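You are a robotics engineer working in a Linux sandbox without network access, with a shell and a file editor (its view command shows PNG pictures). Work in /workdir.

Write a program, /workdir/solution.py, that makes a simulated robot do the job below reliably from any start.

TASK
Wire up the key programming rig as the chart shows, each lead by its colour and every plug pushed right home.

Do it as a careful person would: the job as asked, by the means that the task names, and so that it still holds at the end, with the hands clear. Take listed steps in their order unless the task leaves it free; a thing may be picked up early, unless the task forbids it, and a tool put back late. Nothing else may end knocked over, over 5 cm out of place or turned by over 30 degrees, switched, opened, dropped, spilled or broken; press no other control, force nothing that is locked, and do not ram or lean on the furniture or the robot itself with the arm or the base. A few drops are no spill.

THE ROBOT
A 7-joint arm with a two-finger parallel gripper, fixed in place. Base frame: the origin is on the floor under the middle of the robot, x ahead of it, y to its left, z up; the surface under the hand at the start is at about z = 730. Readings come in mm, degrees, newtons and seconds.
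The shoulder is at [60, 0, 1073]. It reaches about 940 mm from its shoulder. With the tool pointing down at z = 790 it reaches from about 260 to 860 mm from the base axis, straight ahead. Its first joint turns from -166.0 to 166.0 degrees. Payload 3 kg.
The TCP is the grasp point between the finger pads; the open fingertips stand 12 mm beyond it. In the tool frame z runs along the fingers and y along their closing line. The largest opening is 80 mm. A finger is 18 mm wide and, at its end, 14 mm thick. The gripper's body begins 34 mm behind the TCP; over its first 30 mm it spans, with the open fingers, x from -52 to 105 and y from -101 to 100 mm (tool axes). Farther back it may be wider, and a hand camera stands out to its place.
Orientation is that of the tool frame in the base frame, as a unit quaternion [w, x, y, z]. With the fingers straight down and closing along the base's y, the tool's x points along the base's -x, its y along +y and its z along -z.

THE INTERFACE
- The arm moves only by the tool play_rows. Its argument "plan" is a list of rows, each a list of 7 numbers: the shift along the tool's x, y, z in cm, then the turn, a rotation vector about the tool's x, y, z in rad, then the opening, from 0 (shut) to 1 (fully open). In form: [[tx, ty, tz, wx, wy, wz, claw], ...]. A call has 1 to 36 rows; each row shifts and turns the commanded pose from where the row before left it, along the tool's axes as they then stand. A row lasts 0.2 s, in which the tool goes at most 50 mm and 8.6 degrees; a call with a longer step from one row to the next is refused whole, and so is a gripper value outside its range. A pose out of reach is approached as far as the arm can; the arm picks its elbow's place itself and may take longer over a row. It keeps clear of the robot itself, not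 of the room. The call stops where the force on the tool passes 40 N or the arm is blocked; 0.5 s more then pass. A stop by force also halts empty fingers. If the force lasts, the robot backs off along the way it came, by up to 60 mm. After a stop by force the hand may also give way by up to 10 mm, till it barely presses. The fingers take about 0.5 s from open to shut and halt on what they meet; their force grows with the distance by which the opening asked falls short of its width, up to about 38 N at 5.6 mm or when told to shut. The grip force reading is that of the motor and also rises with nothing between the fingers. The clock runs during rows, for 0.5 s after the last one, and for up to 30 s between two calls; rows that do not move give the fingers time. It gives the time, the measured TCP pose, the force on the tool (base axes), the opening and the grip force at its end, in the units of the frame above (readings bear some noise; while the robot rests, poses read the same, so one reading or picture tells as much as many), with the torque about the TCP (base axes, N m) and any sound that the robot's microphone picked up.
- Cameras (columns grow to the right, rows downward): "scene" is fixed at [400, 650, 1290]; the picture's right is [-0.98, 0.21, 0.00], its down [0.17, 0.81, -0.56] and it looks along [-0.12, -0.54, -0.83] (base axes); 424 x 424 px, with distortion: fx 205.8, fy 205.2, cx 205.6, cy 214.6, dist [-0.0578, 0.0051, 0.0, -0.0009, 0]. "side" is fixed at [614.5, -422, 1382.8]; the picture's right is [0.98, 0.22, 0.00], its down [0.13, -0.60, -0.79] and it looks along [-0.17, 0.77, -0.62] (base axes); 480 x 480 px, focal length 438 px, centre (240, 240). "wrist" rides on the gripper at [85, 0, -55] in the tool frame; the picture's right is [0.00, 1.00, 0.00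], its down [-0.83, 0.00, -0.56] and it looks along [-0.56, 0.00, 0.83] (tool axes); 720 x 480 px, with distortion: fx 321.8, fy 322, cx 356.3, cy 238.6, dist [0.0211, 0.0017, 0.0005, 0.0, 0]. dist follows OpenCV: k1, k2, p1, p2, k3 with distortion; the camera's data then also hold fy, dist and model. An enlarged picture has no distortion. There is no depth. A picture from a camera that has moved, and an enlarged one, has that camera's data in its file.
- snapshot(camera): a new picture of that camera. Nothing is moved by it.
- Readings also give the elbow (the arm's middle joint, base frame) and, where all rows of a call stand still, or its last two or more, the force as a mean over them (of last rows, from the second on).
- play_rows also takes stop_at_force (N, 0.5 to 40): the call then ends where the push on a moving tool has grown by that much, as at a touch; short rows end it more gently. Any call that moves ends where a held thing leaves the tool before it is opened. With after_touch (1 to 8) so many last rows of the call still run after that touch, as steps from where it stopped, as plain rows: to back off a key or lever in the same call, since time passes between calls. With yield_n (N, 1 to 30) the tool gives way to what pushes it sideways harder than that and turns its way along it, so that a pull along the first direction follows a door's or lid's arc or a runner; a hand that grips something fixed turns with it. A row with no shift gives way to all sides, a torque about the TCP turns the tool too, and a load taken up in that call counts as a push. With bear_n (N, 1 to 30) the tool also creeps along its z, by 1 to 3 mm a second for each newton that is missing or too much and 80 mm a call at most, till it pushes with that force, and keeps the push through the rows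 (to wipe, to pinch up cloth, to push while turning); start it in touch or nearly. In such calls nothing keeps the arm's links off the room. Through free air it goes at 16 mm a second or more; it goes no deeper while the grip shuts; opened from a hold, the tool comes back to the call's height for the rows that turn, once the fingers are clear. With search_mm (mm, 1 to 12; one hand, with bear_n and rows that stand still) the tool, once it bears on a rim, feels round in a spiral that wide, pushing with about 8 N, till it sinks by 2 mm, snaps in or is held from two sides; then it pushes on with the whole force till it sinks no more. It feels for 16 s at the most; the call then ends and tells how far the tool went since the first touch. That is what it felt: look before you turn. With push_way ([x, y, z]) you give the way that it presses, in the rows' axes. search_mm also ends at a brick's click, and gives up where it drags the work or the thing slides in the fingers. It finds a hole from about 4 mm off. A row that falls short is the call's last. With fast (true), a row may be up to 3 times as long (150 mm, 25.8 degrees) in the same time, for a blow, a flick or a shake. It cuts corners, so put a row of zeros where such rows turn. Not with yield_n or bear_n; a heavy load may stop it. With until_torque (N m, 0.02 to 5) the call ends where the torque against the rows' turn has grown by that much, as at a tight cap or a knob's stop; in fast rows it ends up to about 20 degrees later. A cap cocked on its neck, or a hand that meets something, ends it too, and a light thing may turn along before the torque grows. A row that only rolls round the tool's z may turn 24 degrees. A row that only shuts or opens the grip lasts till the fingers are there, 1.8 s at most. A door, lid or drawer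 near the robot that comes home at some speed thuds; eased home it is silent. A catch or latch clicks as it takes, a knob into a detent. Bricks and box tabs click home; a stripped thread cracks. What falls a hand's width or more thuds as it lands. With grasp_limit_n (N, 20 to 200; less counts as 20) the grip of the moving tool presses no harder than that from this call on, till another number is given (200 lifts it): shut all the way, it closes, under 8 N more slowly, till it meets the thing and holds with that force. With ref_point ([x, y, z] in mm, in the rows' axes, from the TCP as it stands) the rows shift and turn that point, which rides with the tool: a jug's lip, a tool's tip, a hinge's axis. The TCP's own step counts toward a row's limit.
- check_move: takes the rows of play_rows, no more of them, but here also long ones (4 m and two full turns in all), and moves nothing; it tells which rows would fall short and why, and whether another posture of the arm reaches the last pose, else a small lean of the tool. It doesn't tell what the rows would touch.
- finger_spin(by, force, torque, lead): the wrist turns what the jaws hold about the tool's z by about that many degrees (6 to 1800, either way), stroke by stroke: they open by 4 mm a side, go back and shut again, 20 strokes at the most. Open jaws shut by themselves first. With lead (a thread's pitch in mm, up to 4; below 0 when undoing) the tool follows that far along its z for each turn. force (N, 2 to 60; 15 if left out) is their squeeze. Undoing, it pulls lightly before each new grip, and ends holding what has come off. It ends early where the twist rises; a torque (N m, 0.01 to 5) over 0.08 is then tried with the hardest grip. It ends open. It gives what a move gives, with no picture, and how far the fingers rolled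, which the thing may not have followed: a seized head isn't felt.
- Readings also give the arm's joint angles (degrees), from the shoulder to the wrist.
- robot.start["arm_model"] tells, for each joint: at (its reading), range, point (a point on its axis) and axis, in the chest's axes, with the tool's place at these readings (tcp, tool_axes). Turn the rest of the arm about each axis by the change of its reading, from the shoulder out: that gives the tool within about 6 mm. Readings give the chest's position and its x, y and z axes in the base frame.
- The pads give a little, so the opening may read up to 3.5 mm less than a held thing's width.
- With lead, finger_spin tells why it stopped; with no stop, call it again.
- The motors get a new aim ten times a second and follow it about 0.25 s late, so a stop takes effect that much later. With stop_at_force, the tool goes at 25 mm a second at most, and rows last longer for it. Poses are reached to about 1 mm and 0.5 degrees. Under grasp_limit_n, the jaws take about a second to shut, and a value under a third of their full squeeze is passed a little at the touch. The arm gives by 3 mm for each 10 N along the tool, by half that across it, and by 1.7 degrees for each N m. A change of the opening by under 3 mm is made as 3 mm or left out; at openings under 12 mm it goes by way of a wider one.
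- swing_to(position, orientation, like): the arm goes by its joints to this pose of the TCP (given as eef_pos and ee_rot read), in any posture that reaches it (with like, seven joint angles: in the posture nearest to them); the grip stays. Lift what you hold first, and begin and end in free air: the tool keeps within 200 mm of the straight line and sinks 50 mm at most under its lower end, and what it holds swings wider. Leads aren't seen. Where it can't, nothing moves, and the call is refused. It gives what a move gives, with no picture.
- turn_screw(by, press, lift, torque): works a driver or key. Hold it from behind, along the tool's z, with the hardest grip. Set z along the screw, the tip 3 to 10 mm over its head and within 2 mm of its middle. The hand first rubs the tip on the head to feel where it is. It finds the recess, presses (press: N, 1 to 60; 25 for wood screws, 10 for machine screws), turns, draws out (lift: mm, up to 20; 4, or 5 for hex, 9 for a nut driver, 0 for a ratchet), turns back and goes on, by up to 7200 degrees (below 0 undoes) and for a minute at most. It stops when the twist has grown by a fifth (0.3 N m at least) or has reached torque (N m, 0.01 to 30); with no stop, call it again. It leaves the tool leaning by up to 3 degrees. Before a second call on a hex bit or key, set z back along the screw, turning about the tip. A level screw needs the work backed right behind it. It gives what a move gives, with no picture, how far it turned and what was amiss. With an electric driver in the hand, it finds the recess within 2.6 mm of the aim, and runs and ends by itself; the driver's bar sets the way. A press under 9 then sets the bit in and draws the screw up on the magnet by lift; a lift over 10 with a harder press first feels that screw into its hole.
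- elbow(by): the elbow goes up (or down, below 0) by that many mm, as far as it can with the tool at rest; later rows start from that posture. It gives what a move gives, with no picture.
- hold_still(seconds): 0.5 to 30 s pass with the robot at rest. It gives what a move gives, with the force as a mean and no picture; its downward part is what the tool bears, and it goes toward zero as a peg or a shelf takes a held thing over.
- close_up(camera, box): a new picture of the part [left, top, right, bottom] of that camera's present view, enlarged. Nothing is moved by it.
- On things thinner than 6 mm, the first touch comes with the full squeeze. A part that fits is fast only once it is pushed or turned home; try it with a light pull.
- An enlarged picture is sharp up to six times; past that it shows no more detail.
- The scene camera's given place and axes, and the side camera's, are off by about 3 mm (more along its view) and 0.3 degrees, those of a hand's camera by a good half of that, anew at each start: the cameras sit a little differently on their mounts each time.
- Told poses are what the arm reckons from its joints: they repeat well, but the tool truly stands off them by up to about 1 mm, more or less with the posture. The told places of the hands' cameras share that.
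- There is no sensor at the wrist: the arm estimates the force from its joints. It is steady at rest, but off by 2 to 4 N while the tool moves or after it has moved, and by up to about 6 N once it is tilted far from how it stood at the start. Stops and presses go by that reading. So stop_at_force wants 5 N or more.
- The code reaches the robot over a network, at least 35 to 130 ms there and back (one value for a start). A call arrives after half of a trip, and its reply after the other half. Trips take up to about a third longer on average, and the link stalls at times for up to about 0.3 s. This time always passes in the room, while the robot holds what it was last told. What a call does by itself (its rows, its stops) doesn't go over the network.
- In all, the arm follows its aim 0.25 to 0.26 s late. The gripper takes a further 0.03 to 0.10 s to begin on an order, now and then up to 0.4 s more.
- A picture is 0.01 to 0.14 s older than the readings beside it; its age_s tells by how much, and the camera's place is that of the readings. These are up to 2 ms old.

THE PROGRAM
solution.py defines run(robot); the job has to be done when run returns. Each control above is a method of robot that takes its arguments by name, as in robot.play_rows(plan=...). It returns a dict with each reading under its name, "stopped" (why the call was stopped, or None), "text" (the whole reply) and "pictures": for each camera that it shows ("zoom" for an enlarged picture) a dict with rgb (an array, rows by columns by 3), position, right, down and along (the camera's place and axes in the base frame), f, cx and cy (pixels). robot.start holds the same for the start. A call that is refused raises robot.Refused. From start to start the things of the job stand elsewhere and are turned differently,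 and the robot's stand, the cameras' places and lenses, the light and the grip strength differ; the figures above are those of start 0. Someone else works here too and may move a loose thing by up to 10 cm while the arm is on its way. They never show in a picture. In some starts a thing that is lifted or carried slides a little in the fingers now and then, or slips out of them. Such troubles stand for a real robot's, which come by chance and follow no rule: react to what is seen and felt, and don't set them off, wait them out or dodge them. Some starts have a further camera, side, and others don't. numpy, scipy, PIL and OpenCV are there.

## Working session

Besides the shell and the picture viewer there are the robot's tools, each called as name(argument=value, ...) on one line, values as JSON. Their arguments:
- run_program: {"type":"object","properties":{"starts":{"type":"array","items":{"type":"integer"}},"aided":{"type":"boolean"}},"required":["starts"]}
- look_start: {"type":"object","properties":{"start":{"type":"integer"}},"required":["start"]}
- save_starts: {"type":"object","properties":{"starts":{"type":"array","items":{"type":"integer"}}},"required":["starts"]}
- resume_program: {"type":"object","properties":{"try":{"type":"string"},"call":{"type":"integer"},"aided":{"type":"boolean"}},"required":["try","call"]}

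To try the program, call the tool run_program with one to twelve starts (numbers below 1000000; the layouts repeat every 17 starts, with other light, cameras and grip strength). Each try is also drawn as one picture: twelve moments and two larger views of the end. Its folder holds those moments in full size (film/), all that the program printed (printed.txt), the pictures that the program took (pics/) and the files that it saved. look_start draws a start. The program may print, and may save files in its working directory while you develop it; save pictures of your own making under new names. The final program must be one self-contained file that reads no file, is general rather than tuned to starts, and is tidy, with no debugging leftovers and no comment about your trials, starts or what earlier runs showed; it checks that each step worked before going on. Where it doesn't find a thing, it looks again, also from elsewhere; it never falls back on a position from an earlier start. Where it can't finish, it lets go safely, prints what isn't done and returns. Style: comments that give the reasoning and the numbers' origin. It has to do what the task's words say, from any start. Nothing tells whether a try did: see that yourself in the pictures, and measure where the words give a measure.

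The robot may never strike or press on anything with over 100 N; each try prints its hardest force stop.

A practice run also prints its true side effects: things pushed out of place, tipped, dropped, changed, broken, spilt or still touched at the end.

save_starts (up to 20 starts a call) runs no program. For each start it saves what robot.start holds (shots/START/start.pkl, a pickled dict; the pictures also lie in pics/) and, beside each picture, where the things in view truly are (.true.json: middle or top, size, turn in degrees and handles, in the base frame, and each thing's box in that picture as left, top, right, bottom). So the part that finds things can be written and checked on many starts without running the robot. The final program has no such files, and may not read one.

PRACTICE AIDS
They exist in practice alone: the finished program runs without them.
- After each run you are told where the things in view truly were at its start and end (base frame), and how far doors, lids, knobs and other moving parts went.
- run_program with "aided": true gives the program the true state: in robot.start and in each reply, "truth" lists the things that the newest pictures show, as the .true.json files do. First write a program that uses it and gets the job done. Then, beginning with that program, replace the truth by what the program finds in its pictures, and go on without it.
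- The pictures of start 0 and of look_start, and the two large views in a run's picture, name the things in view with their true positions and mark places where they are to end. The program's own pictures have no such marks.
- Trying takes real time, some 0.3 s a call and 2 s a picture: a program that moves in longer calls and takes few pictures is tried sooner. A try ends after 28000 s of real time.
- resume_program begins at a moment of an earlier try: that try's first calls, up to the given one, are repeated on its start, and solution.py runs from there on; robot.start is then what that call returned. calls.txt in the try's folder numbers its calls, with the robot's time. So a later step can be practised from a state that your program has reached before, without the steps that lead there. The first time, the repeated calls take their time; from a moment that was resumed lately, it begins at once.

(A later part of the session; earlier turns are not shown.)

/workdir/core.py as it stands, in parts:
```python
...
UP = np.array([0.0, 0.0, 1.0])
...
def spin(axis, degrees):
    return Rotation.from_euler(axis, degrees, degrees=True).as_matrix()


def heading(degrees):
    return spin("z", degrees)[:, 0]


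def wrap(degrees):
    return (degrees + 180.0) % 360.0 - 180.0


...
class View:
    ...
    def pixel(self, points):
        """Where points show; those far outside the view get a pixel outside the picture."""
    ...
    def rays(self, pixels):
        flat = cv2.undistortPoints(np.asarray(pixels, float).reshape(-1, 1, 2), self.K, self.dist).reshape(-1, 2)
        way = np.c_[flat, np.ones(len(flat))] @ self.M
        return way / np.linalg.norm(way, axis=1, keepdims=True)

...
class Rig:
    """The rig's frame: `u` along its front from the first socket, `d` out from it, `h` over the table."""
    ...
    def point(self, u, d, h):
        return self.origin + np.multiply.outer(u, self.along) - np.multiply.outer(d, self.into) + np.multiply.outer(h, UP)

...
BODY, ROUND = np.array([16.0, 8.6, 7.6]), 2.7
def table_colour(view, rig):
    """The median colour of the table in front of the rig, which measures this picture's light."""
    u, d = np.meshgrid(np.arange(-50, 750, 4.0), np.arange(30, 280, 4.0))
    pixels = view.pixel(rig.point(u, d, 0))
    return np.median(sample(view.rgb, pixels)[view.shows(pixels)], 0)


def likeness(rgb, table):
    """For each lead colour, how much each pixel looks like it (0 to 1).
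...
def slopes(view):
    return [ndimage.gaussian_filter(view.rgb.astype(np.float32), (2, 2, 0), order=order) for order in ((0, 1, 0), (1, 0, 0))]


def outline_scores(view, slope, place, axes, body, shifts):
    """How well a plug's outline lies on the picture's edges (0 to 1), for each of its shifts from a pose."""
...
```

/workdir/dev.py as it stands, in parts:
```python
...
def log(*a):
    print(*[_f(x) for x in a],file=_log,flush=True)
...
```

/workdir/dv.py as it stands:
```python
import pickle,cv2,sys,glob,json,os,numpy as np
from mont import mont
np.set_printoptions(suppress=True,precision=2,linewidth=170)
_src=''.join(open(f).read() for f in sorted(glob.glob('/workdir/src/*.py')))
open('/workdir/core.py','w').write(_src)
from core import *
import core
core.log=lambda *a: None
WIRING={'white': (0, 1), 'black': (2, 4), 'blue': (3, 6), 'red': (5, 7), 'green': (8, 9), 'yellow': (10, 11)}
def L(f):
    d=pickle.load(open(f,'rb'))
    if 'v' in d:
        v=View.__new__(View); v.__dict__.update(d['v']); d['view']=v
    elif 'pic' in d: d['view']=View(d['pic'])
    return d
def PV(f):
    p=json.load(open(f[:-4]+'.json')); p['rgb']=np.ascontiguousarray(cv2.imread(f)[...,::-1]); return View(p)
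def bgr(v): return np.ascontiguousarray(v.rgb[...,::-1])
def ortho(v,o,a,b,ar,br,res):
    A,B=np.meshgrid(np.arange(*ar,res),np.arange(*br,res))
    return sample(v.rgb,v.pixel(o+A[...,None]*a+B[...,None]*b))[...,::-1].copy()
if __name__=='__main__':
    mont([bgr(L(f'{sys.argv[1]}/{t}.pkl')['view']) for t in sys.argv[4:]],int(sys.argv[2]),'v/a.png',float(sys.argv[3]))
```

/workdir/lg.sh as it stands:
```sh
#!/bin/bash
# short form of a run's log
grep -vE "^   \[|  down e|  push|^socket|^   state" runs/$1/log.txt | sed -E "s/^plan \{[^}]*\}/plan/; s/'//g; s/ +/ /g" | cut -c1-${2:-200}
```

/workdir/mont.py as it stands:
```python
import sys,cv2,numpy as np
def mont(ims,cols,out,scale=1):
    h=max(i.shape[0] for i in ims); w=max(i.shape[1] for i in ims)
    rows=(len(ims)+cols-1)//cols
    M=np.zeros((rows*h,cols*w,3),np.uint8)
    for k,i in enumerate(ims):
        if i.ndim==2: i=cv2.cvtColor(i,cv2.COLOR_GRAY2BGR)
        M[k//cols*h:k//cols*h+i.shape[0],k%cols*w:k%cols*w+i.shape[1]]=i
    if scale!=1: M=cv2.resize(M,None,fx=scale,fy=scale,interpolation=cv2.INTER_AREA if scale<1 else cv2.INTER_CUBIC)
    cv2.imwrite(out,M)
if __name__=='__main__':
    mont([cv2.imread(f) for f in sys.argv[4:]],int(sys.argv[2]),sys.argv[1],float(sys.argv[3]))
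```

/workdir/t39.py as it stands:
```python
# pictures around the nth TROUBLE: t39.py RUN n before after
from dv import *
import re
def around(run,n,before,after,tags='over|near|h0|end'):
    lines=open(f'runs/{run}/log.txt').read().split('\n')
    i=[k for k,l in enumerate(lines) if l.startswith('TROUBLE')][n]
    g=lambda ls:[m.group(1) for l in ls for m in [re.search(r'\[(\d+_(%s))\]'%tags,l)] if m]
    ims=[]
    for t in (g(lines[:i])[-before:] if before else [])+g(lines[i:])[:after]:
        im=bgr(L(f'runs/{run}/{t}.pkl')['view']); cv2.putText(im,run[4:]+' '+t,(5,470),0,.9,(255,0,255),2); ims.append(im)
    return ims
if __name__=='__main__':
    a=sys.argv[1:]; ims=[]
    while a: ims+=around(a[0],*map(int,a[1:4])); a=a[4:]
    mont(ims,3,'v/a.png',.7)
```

View /workdir/v/a.png

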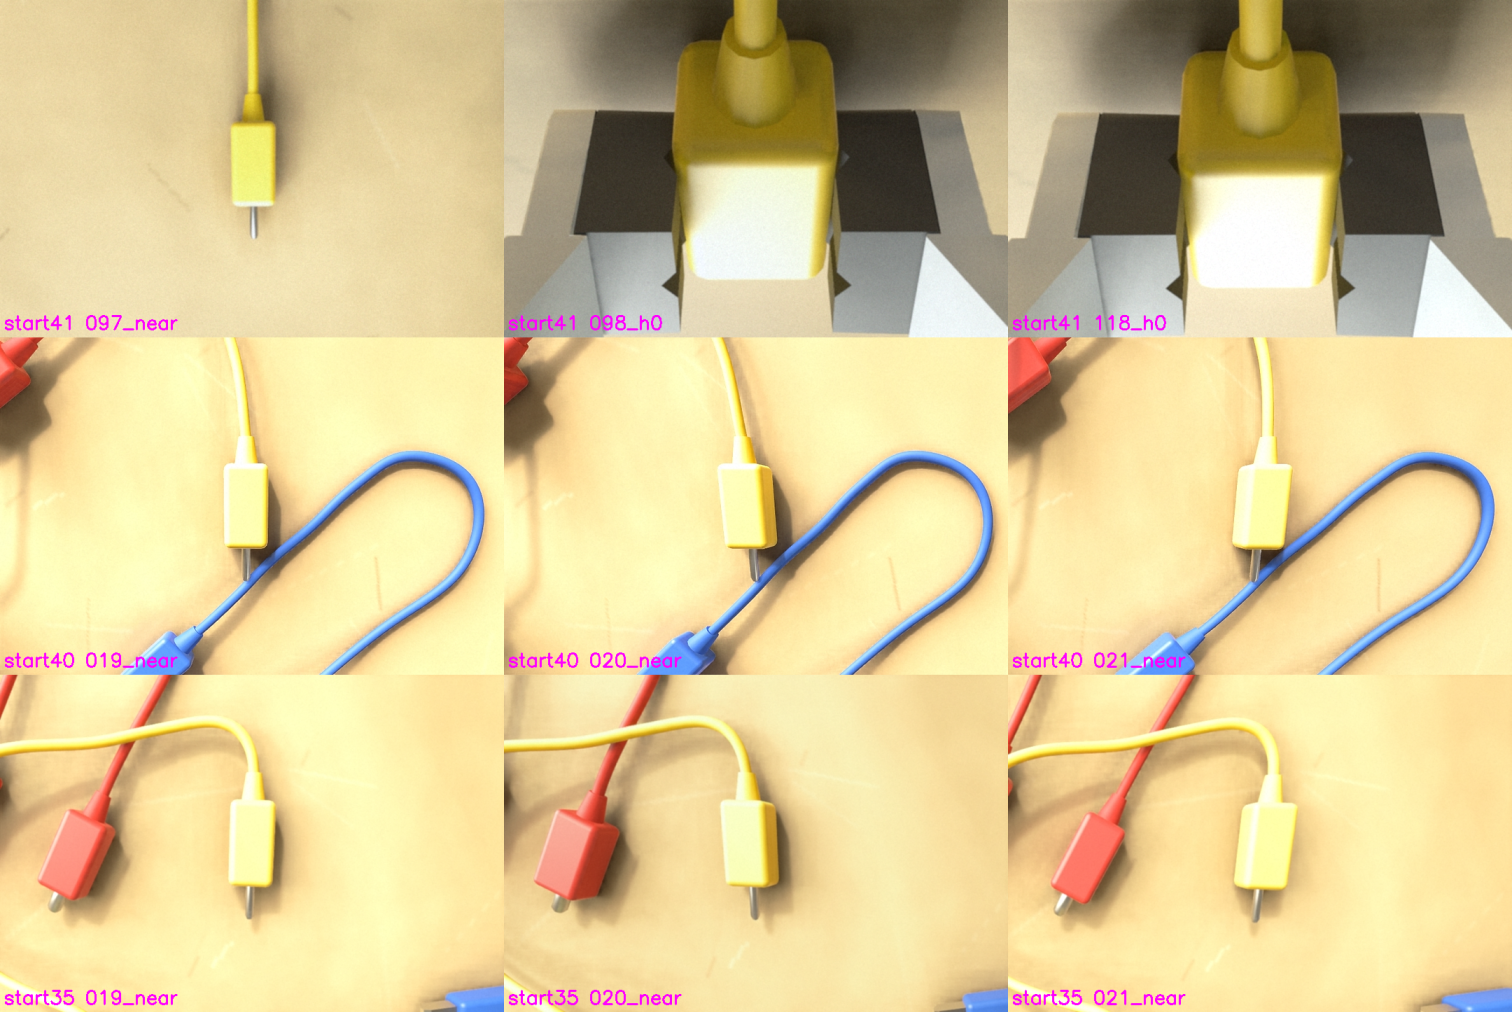

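```bash
cd /workdir && ./lg.sh 028_start30 190 | grep -vE "swing e|resync|truth| seated |free True" | grep -B3 -A2 "TROUBLE" | head -50; echo; ./lg.sh 028_start44 220 | grep -vE "swing e|resync|truth| seated |free True" | grep -B5 -A3 "TROUBLE"; python3 - <<'E'
from t39 import *
ims=around('028_start30',0,4,0,'near|h0|hand')+around('028_start30',1,4,0,'near|h0|hand')+around('028_start30',3,2,0,'near|h0|hand')+around('028_start44',0,2,0,'near|h0|hand')
mont(ims,4,'v/a.png',.55)
E
```

```text
held [-2.1 -0. 9.9] 10 -> [-4.8 0.2 9.8] 9.94 share 0.87
pick blue [272.3 213.3 7.6] -80.95 1.0 cost 0.0 twist 0.0 open 27.2 pitch 10
held [-2.1 -0. 9.7] 10 -> [-3.6 -0.1 6.1] -1.81 share 0.76
TROUBLE the blue plug sits too far askew in the fingers
pick blue [317.8 110.7 7.6] -39.95 1.0 cost 0.21 twist 0.0 open 27.2 pitch 10
held [-2.3 0. 9.4] 10 -> [-3.9 -0.1 5.7] -2.71 share 0.58
TROUBLE the blue plug sits too far askew in the fingers
pick blue [264.2 120.1 7.6] -27.95 1.0 cost 0.18 twist 0.0 open 27.2 pitch 10
held [-2. -0. 9.8] 10 -> [-6.8 -0. 9.7] 13.64 share 0.58
held [-6.8 -0. 9.7] 13.64 -> [-2.8 -0. 14.7] 36.65 share 0.44
TROUBLE the blue plug sits too far askew in the fingers
pick blue [311.2 87.1 7.6] -4.95 0.85 cost 0.0 twist 0.0 open 27.2 pitch 10
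 top e [-0.5 -0.3 0.2] F [-1.5, 0.5, -3.1] o 21.1 35.7 j [38, 4, 1, 121, 1, 45, -7] []
 leaning e [-0.4 -0.6 0.1] F [-0.1, 1.0, 1.0] o 21.1 35.6 j [28, 24, -7, 141, 114, 24, -76] []
TROUBLE the blue plug had to be turned over
plan 0 [[red, None]]
ends red first 0 goal 252.4 landing 342.4

held [-2.2 0. 9.9] 10 -> [-3.3 0. 9.9] 10.15 share 0.85
plan 0.0 [[blue, None], [red, None]]
ends blue first 0 goal 154.0 landing None
pick blue [316.8 90. 7.6] 2.99 1.0 cost 0.03 twist 0.0 open 27.2 pitch 10
 slip e [0. 0. 0.] F [0.3, -2.1, 0.5] o 0.0 25.7 j [29, 15, 7, 149, 1, 7, -13] [stopped in row 5: the held thing left the tool; the commanded pose is now the measured one]
TROUBLE the blue lead slipped out of the fingers
plan 0.0 [[blue, None], [red, None]]
ends blue first 0 goal 154.0 landing None
pick blue [274.3 71.8 7.6] -2.01 1.0 cost 0.09 twist 0.0 open 27.2 pitch 10
```

View /workdir/v/a.png

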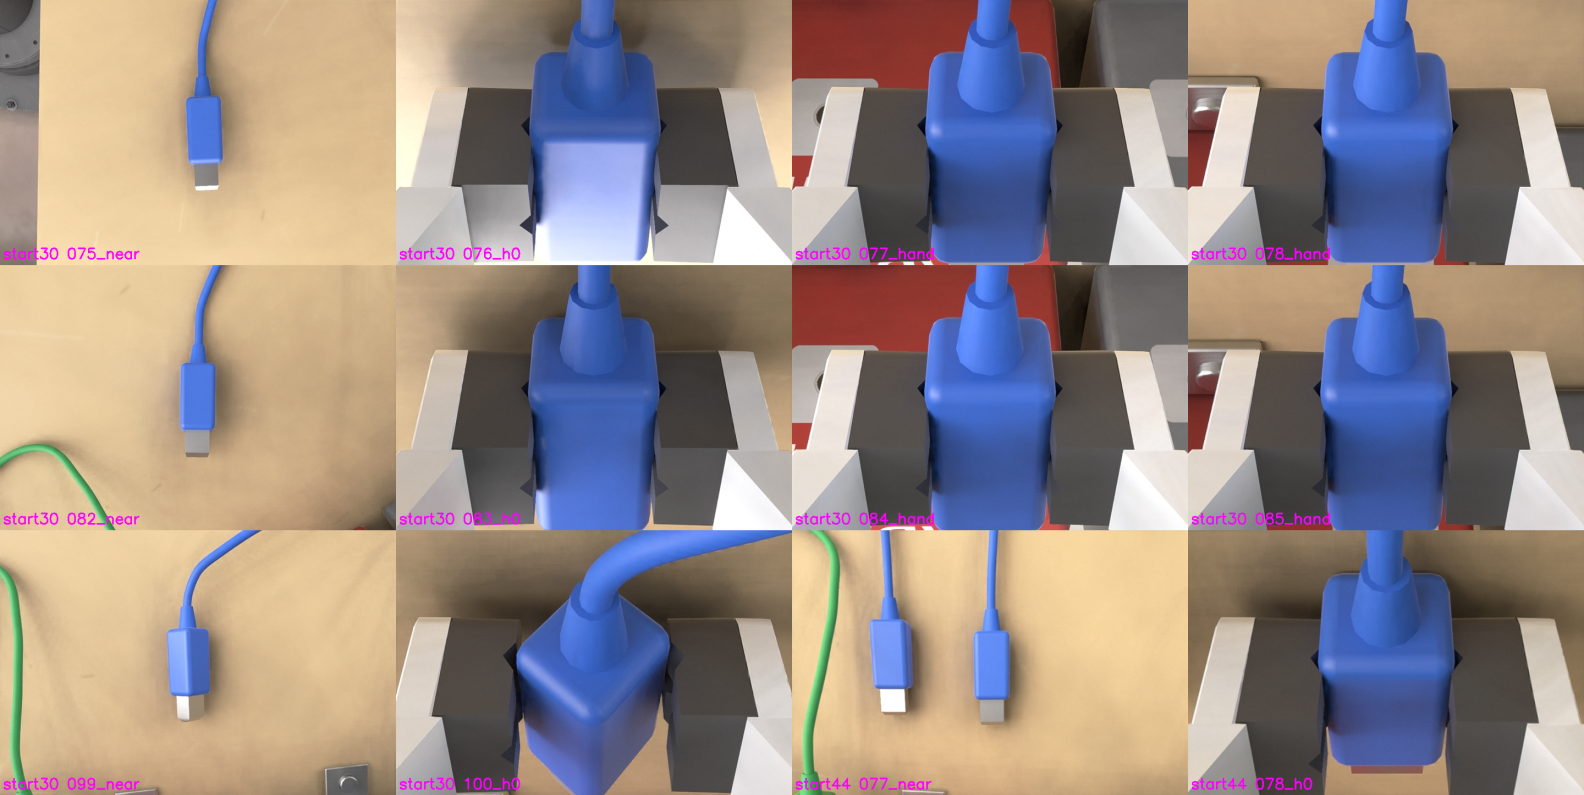

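```bash
cd /workdir && nproc && cat > t51.py <<'E'
# list of close views with the colour sought and the pose finally picked
from dv import *
import re
def cases(pat='runs/02[568]*'):
    out=[]
    for r in sorted(glob.glob(pat)):
        pend=[]
        for l in open(r+'/log.txt'):
            m=re.search(r'\[(\d+_near)\]',l)
            if m: pend.append(m[1]); continue
            m=re.match(r'pick (\w+) \[(.*?)\] (\S+) (\S+)',l)
            if m:
                for k,p in enumerate(pend): out.append((f'{r}/{p}.pkl',m[1],np.array(m[2].split(),float),float(m[3]),k==len(pend)-1))
                pend=[]; continue
            m=re.match(r'TROUBLE the (\w+) plug is no longer',l)
            if m:
                for p in pend: out.append((f'{r}/{p}.pkl',m[1],None,None,False))
            if l.startswith(('TROUBLE','tug')): pend=[]
    return out
if __name__=='__main__':
    C=cases(); print(len(C),sum(not c[4] for c in C))
    by={}
    for c in C:
        d=L(c[0]); rig=Rig(d['rig']['origin'],d['rig']['yaw']); by.setdefault(c[0].split('/')[1],[]).append((table_colour(d['view'],rig),c[4],c[1]))
    for r,v in by.items():
        a=np.array([x[0] for x in v]); print(r,a[a[:,2].argmin()],np.median(a,0),a[a[:,2].argmax()],'missed',[x[2][:3] for x in v if not x[1]])
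E
python3 t51.py; grep -h " seated [0-9]" runs/02[68]*/log.txt | awk '{print $8}' | sort -n | head -8 | tr '\n' ' '; grep -h " seated [0-9]" runs/02[68]*/log.txt | awk '{print $6}' | sort -n | head -8 | tr '\n' ' ';  grep -h " seated [0-9]" runs/02[68]*/log.txt | awk '{print $4}' | sort -n | uniq -c | tr '\n' ';'
```

```text
2
524 40
025_start1 [193. 165. 122.] [224. 192. 142.] [254. 227. 167.] missed []
025_start11 [215. 165. 116.] [236.5  190.   134.75] [254. 214. 154.] missed []
025_start12 [218. 188. 140.] [239.  211.5 163. ] [250. 224. 178.] missed []
025_start2 [201. 181. 141.] [230.5 211.  167. ] [254. 242. 196.] missed []
025_start4 [169. 149. 112.] [196. 173. 130.] [204. 185. 138.] missed []
025_start5 [188. 163. 123.] [216.75 189.5  148.  ] [234. 208. 165.] missed []
025_start8 [196. 162. 120.] [219.5 186.  141.5] [252. 214. 161.] missed []
025_start9 [203. 162. 109.] [233. 192. 131.] [246. 203. 137.] missed ['yel', 'yel', 'yel', 'yel', 'yel', 'yel', 'yel', 'yel', 'yel', 'yel', 'yel', 'yel']
026_start13 [169. 146. 111.] [210. 187. 139.] [233. 207. 158.] missed []
026_start14 [219. 188. 142.] [235.  210.5 166.5] [254. 241. 194.] missed ['yel', 'yel']
026_start15 [160. 134.  98.] [185.5 156.5 117.5] [210. 178. 136.] missed []
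026_start16 [187. 156. 117.] [242.  207.5 153. ] [254. 252. 198.] missed ['yel', 'yel']
026_start17 [167. 147. 109.] [196. 169. 127.] [224. 194. 145.] missed []
026_start20 [183. 153. 116.] [207. 180. 135.] [222. 195. 145.] missed []
026_start23 [206. 181. 140.] [226.  204.5 162.5] [254. 252. 205.] missed ['yel', 'yel']
026_start24 [184. 150. 116.] [212.5 173.5 133. ] [240.5 198.  152. ] missed []
026_start27 [187. 153. 110.] [226.5 186.5 133. ] [254. 216. 156.] missed []
026_start9 [195. 156. 105.] [229. 189. 127.] [252. 213. 147.] missed []
028_start20 [170. 146. 109.] [204. 178. 133.] [225. 196. 147.] missed []
028_start28 [212. 172. 119.] [234.5 200.5 146.5] [255. 230. 169.] missed []
028_start30 [191. 164. 124.] [215.5 184.5 143. ] [235. 205. 158.] missed []
028_start34 [198. 169. 127.] [221.  193.5 143. ] [243. 213. 158.] missed []
028_start35 [211. 182. 125.] [255. 243. 176.] [255. 255. 203.] missed ['yel', 'yel', 'yel', 'bla', 'bla', 'bla', 'bla', 'bla', 'bla', 'bla', 'bla', 'bla', 'bla', 'bla', 'bla']
028_start37 [186. 160. 113.] [204. 172. 122.] [233. 193. 139.] missed []
028_start40 [218. 186. 128.] [253. 225. 164.] [255. 254. 196.] missed ['yel', 'yel', 'yel', 'yel', 'yel', 'yel']
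028_start41 [188. 167. 127.] [240. 217. 167.] [246. 224. 177.] missed []
028_start44 [207. 172. 127.] [222. 190. 142.] [248. 213. 160.] missed []
028_start54 [203. 179. 127.] [230. 212. 157.] [243. 240. 192.] missed ['yel']
0.63 0.65 0.65 0.77 0.88 0.98 0.99 1.0 0.61 0.62 0.63 0.63 0.64 0.64 0.65 0.65       4 -3.0;      1 -2.75;      1 -1.0;      4 -0.75;     17 -0.5;     23 -0.25;     47 0.0;     46 0.25;     55 0.5;     32 0.75;     15 1.0;      7 1.25;      4 1.5;      1 1.75;      3 2.0;      1 2.25;      1 3.0;      1 9.75;
```

```bash
cd /workdir && cat > t52.py <<'E'
from t51 import *
C=[c for c in cases() if c[1]=='yellow']
rows=[]
for f,col,p,yaw,ok in C:
    d=L(f); v=d['view']; rig=Rig(d['rig']['origin'],d['rig']['yaw']); t=table_colour(v,rig)
    if t[1]<222 and ok: continue
    rgb=cv2.GaussianBlur(v.rgb,(0,0),.7)
    px=v.pixel(rig.point(*p)+7.6*UP) if p is not None else np.array([360,240.])
    c,r_=px.astype(int); patch=rgb[r_-25:r_+25,c-12:c+12].reshape(-1,3).astype(float)
    r,g,b=np.log((np.median(patch,0)+10)/(t+10))
    R,G,B=np.moveaxis(np.log((rgb+10.)/(t+10)),-1,0)
    like=likeness(rgb,t); busy=cv2.dilate((np.max(list(like.values()),0)>.3).astype(np.uint8),np.ones((15,15)))>0
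    busy[max(0,r_-120):r_+90,max(0,c-60):c+60]=True
    y=(2*G-R-B)[~busy&(G>-.1)]
    print(f[5:],'ok' if ok else '--',t,np.median(patch,0),'g %.2f g-b %.2f y2 %.2f'%(g,g-b,2*g-r-b),'table y2',np.percentile(y,[50,90,97]))
E
python3 t52.py | cut -c1-190 | awk 'NR%1==0' | head -60
```

```text
025_start9/005_near.pkl -- [228. 188. 127.] [235. 227. 123.] g 0.18 g-b 0.21 y2 0.36 table y2 [-0.    0.01  0.01]
025_start9/009_near.pkl -- [241. 198. 134.] [248. 239. 129.] g 0.18 g-b 0.22 y2 0.37 table y2 [-0.    0.01  0.02]
025_start9/013_near.pkl -- [235. 194. 131.] [242. 234. 127.] g 0.18 g-b 0.21 y2 0.36 table y2 [-0.01  0.    0.01]
025_start9/017_near.pkl -- [231. 191. 129.] [239. 230. 124.] g 0.18 g-b 0.21 y2 0.36 table y2 [-0.01  0.    0.01]
025_start9/021_near.pkl -- [246. 203. 137.] [254. 245. 132.] g 0.18 g-b 0.21 y2 0.36 table y2 [-0.01  0.    0.01]
025_start9/025_near.pkl -- [219. 181. 122.] [226. 218. 118.] g 0.18 g-b 0.21 y2 0.35 table y2 [-0.01  0.    0.01]
025_start9/029_near.pkl -- [232. 191. 129.] [239. 230. 124.] g 0.18 g-b 0.21 y2 0.36 table y2 [-0.    0.01  0.01]
025_start9/033_near.pkl -- [238.  196.5 133. ] [246. 237. 128.] g 0.18 g-b 0.21 y2 0.36 table y2 [-0.    0.01  0.01]
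025_start9/037_near.pkl -- [235. 194. 131.] [243. 234. 127.] g 0.18 g-b 0.21 y2 0.35 table y2 [-0.01  0.    0.01]
025_start9/041_near.pkl -- [245. 202. 137.] [252. 243. 132.] g 0.18 g-b 0.21 y2 0.36 table y2 [-0.    0.01  0.01]
025_start9/045_near.pkl -- [235. 194. 131.] [242. 233. 126.] g 0.17 g-b 0.21 y2 0.36 table y2 [-0.01  0.    0.01]
025_start9/049_near.pkl -- [236. 195. 132.] [244. 235. 127.] g 0.18 g-b 0.21 y2 0.36 table y2 [-0.01  0.01  0.01]
026_start14/013_near.pkl -- [235. 215. 170.] [235. 235. 174.] g 0.09 g-b 0.06 y2 0.15 table y2 [-0.    0.01  0.02]
026_start14/014_near.pkl -- [231. 216. 175.] [231. 231. 196.] g 0.06 g-b -0.04 y2 0.02 table y2 [-0.    0.01  0.01]
026_start16/020_near.pkl -- [254.  238.5 179. ] [254. 254. 193.] g 0.06 g-b -0.01 y2 0.05 table y2 [0.01 0.03 0.04]
026_start16/021_near.pkl -- [254. 234. 178.] [254. 254. 195.] g 0.08 g-b -0.01 y2 0.07 table y2 [0.01 0.03 0.03]
026_start23/020_near.pkl -- [235. 216. 173.] [236. 236. 171.] g 0.08 g-b 0.10 y2 0.18 table y2 [0.01 0.03 0.04]
026_start23/021_near.pkl -- [253. 234. 189.] [254. 254. 198.] g 0.08 g-b 0.03 y2 0.11 table y2 [0.01 0.03 0.04]
028_start35/019_near.pkl -- [255. 237. 168.] [255. 255. 182.] g 0.07 g-b -0.01 y2 0.06 table y2 [0.   0.02 0.02]
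028_start35/020_near.pkl -- [248. 223. 160.] [250. 254. 189.] g 0.12 g-b -0.03 y2 0.08 table y2 [0.   0.01 0.02]
028_start35/021_near.pkl -- [254. 231. 162.] [255. 255. 169.] g 0.09 g-b 0.06 y2 0.15 table y2 [-0.    0.01  0.02]
028_start40/013_near.pkl ok [253. 223. 157.] [255. 255. 166.] g 0.13 g-b 0.08 y2 0.20 table y2 [0.01 0.04 0.05]
028_start40/019_near.pkl -- [254. 244. 178.] [255. 255. 178.] g 0.04 g-b 0.04 y2 0.08 table y2 [0.01 0.02 0.03]
028_start40/020_near.pkl -- [254. 241. 177.] [255. 254. 176.] g 0.05 g-b 0.06 y2 0.10 table y2 [0.01 0.02 0.03]
028_start40/021_near.pkl -- [254. 231. 167.] [254. 254. 170.] g 0.09 g-b 0.07 y2 0.17 table y2 [0.01 0.02 0.03]
028_start40/025_near.pkl -- [254. 242. 177.] [255. 255. 177.] g 0.05 g-b 0.05 y2 0.10 table y2 [0.01 0.03 0.03]
028_start40/026_near.pkl -- [254. 253. 188.] [254. 254. 122.] g 0.00 g-b 0.41 y2 0.41 table y2 [-0.01  0.02  0.03]
028_start40/027_near.pkl -- [254. 233. 169.] [255. 255. 171.] g 0.09 g-b 0.08 y2 0.16 table y2 [0.01 0.03 0.04]
028_start41/091_near.pkl ok [241. 222. 169.] [249. 254. 151.] g 0.13 g-b 0.24 y2 0.33 table y2 [-0.01  0.01  0.01]
028_start41/102_near.pkl ok [246. 226. 172.] [254. 253. 122.] g 0.11 g-b 0.43 y2 0.51 table y2 [-0.01  0.01  0.02]
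028_start41/112_near.pkl ok [249. 228. 174.] [254. 254. 129.] g 0.10 g-b 0.38 y2 0.47 table y2 [0.   0.02 0.03]
028_start41/117_near.pkl ok [243. 223. 170.] [252. 252. 125.] g 0.12 g-b 0.40 y2 0.49 table y2 [-0.    0.02  0.03]
028_start41/122_near.pkl ok [251. 230. 176.] [254. 254. 131.] g 0.10 g-b 0.37 y2 0.46 table y2 [0.   0.02 0.03]
028_start41/132_near.pkl ok [242. 222. 169.] [250. 250. 125.] g 0.11 g-b 0.40 y2 0.48 table y2 [-0.01  0.02  0.02]
028_start41/137_near.pkl ok [249. 229. 175.] [254. 254. 129.] g 0.10 g-b 0.39 y2 0.47 table y2 [-0.    0.02  0.03]
028_start54/019_near.pkl -- [226. 208. 155.] [227. 234. 196.] g 0.11 g-b -0.11 y2 -0.00 table y2 [0.   0.01 0.02]
```

```bash
cd /workdir && cat > t53.py <<'E'
from t51 import *
def by_outline(view,middle,yaw):
    shifts=np.array(list(product(np.arange(-6,6.1,.5),np.arange(-6,6.1,.5),[0]))); slope=slopes(view); best=[]
    for turn in range(-12,13,2):
        s=outline_scores(view,slope,middle,spin('z',yaw+turn),BODY,shifts); best.append((s.max(),middle+shifts[s.argmax()],yaw+turn))
    return max(best,key=lambda e:e[0])
C=cases(); res=[]; last=None
for i,(f,col,p,yaw,ok) in enumerate(C):
    first = last is None or last[4] or f.split('/')[1]!=last[0].split('/')[1] or int(f[-12:-9])!=int(last[0][-12:-9])+1
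    last=C[i]
    if not first or (ok and i%4 and col not in('yellow','white')) or (ok and i%2): continue
    d=L(f); v=d['view']; rig=Rig(d['rig']['origin'],d['rig']['yaw'])
    ray=v.rays([[360,240]])[0]; m=v.o+ray*(rig.origin[2]+7.6-v.o[2])/ray[2]
    y=np.degrees(np.arctan2(-d['R'][0,1],d['R'][1,1]))
    s,mm,yy=by_outline(v,m,y); s2=max(by_outline(v,m+k*30*heading(y+90),y)[0] for k in(-1,1))
    e=None if p is None else (np.linalg.norm((mm-rig.point(*p))[:2]),wrap(yy-rig.yaw-yaw))
    if not ok or s<.6 or e[0]>2 or abs(e[1])>5: print(f[5:],col,ok,'score %.2f'%s,'aside %.2f'%s2,e and np.round(e,1))
    res.append((s,s2))
print(len(res),np.percentile(res,[0,5,50,75,95,100],axis=0))
E
time python3 t53.py
```

```text
025_start2/020_near.pkl yellow True score 0.85 aside 0.32 [2.1 2. ]
025_start9/005_near.pkl yellow False score 0.82 aside 0.61 None
025_start9/009_near.pkl yellow False score 0.82 aside 0.64 None
025_start9/013_near.pkl yellow False score 0.82 aside 0.53 None
025_start9/017_near.pkl yellow False score 0.82 aside 0.63 None
025_start9/021_near.pkl yellow False score 0.83 aside 0.63 None
025_start9/025_near.pkl yellow False score 0.81 aside 0.62 None
025_start9/029_near.pkl yellow False score 0.82 aside 0.61 None
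025_start9/033_near.pkl yellow False score 0.83 aside 0.61 None
025_start9/037_near.pkl yellow False score 0.82 aside 0.58 None
025_start9/041_near.pkl yellow False score 0.83 aside 0.63 None
025_start9/045_near.pkl yellow False score 0.83 aside 0.57 None
025_start9/049_near.pkl yellow False score 0.83 aside 0.63 None
026_start14/013_near.pkl yellow False score 0.81 aside 0.54 [ 4.5 -2.8]
026_start14/022_near.pkl yellow True score 0.83 aside 0.30 [2.8 0.2]
026_start15/087_near.pkl red True score 0.59 aside 0.24 [ 1.6 -0.9]
026_start16/020_near.pkl yellow False score 0.85 aside 0.36 [0.9 1. ]
026_start17/096_near.pkl green True score 0.74 aside 0.41 [5.2 1.8]
026_start17/109_near.pkl white True score 0.87 aside 0.31 [3.4 1.2]
026_start23/020_near.pkl yellow False score 0.80 aside 0.44 [1.3 3.1]
026_start9/100_near.pkl yellow True score 0.80 aside 0.58 [3.3 0. ]
028_start28/019_near.pkl yellow True score 0.82 aside 0.25 [ 6.3 -0. ]
028_start30/104_near.pkl red True score 0.76 aside 0.37 [2.2 4. ]
028_start34/008_near.pkl white True score 0.84 aside 0.22 [ 3.4 -0.9]
028_start35/019_near.pkl yellow False score 0.82 aside 0.24 None
028_start35/069_near.pkl black False score 0.75 aside 0.70 [3. 1.]
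028_start35/086_near.pkl black False score 0.76 aside 0.31 [ 2.5 -5.1]
028_start35/098_near.pkl blue True score 0.84 aside 0.46 [ 2.1 -1. ]
028_start35/126_near.pkl black False score 0.76 aside 0.30 [ 2.4 -3.9]
028_start35/138_near.pkl black False score 0.76 aside 0.31 None
028_start35/144_near.pkl black False score 0.77 aside 0.32 [ 2. -3.]
028_start35/161_near.pkl black False score 0.76 aside 0.31 [ 2.5 -6.2]
028_start40/019_near.pkl yellow False score 0.83 aside 0.43 None
028_start40/025_near.pkl yellow False score 0.83 aside 0.43 None
028_start41/107_near.pkl yellow True score 0.78 aside 0.19 [ 2.3 -0.1]
028_start44/049_near.pkl white True score 0.88 aside 0.38 [ 2.2 -0.7]
028_start54/019_near.pkl yellow False score 0.74 aside 0.34 [ 5.1 -6.4]
177 [[0.59 0.14]
 [0.71 0.18]
 [0.82 0.3 ]
 [0.84 0.39]
 [0.88 0.62]
 [0.89 0.88]]
real	0m52.796s
user	0m51.141s
sys	0m1.840s
```

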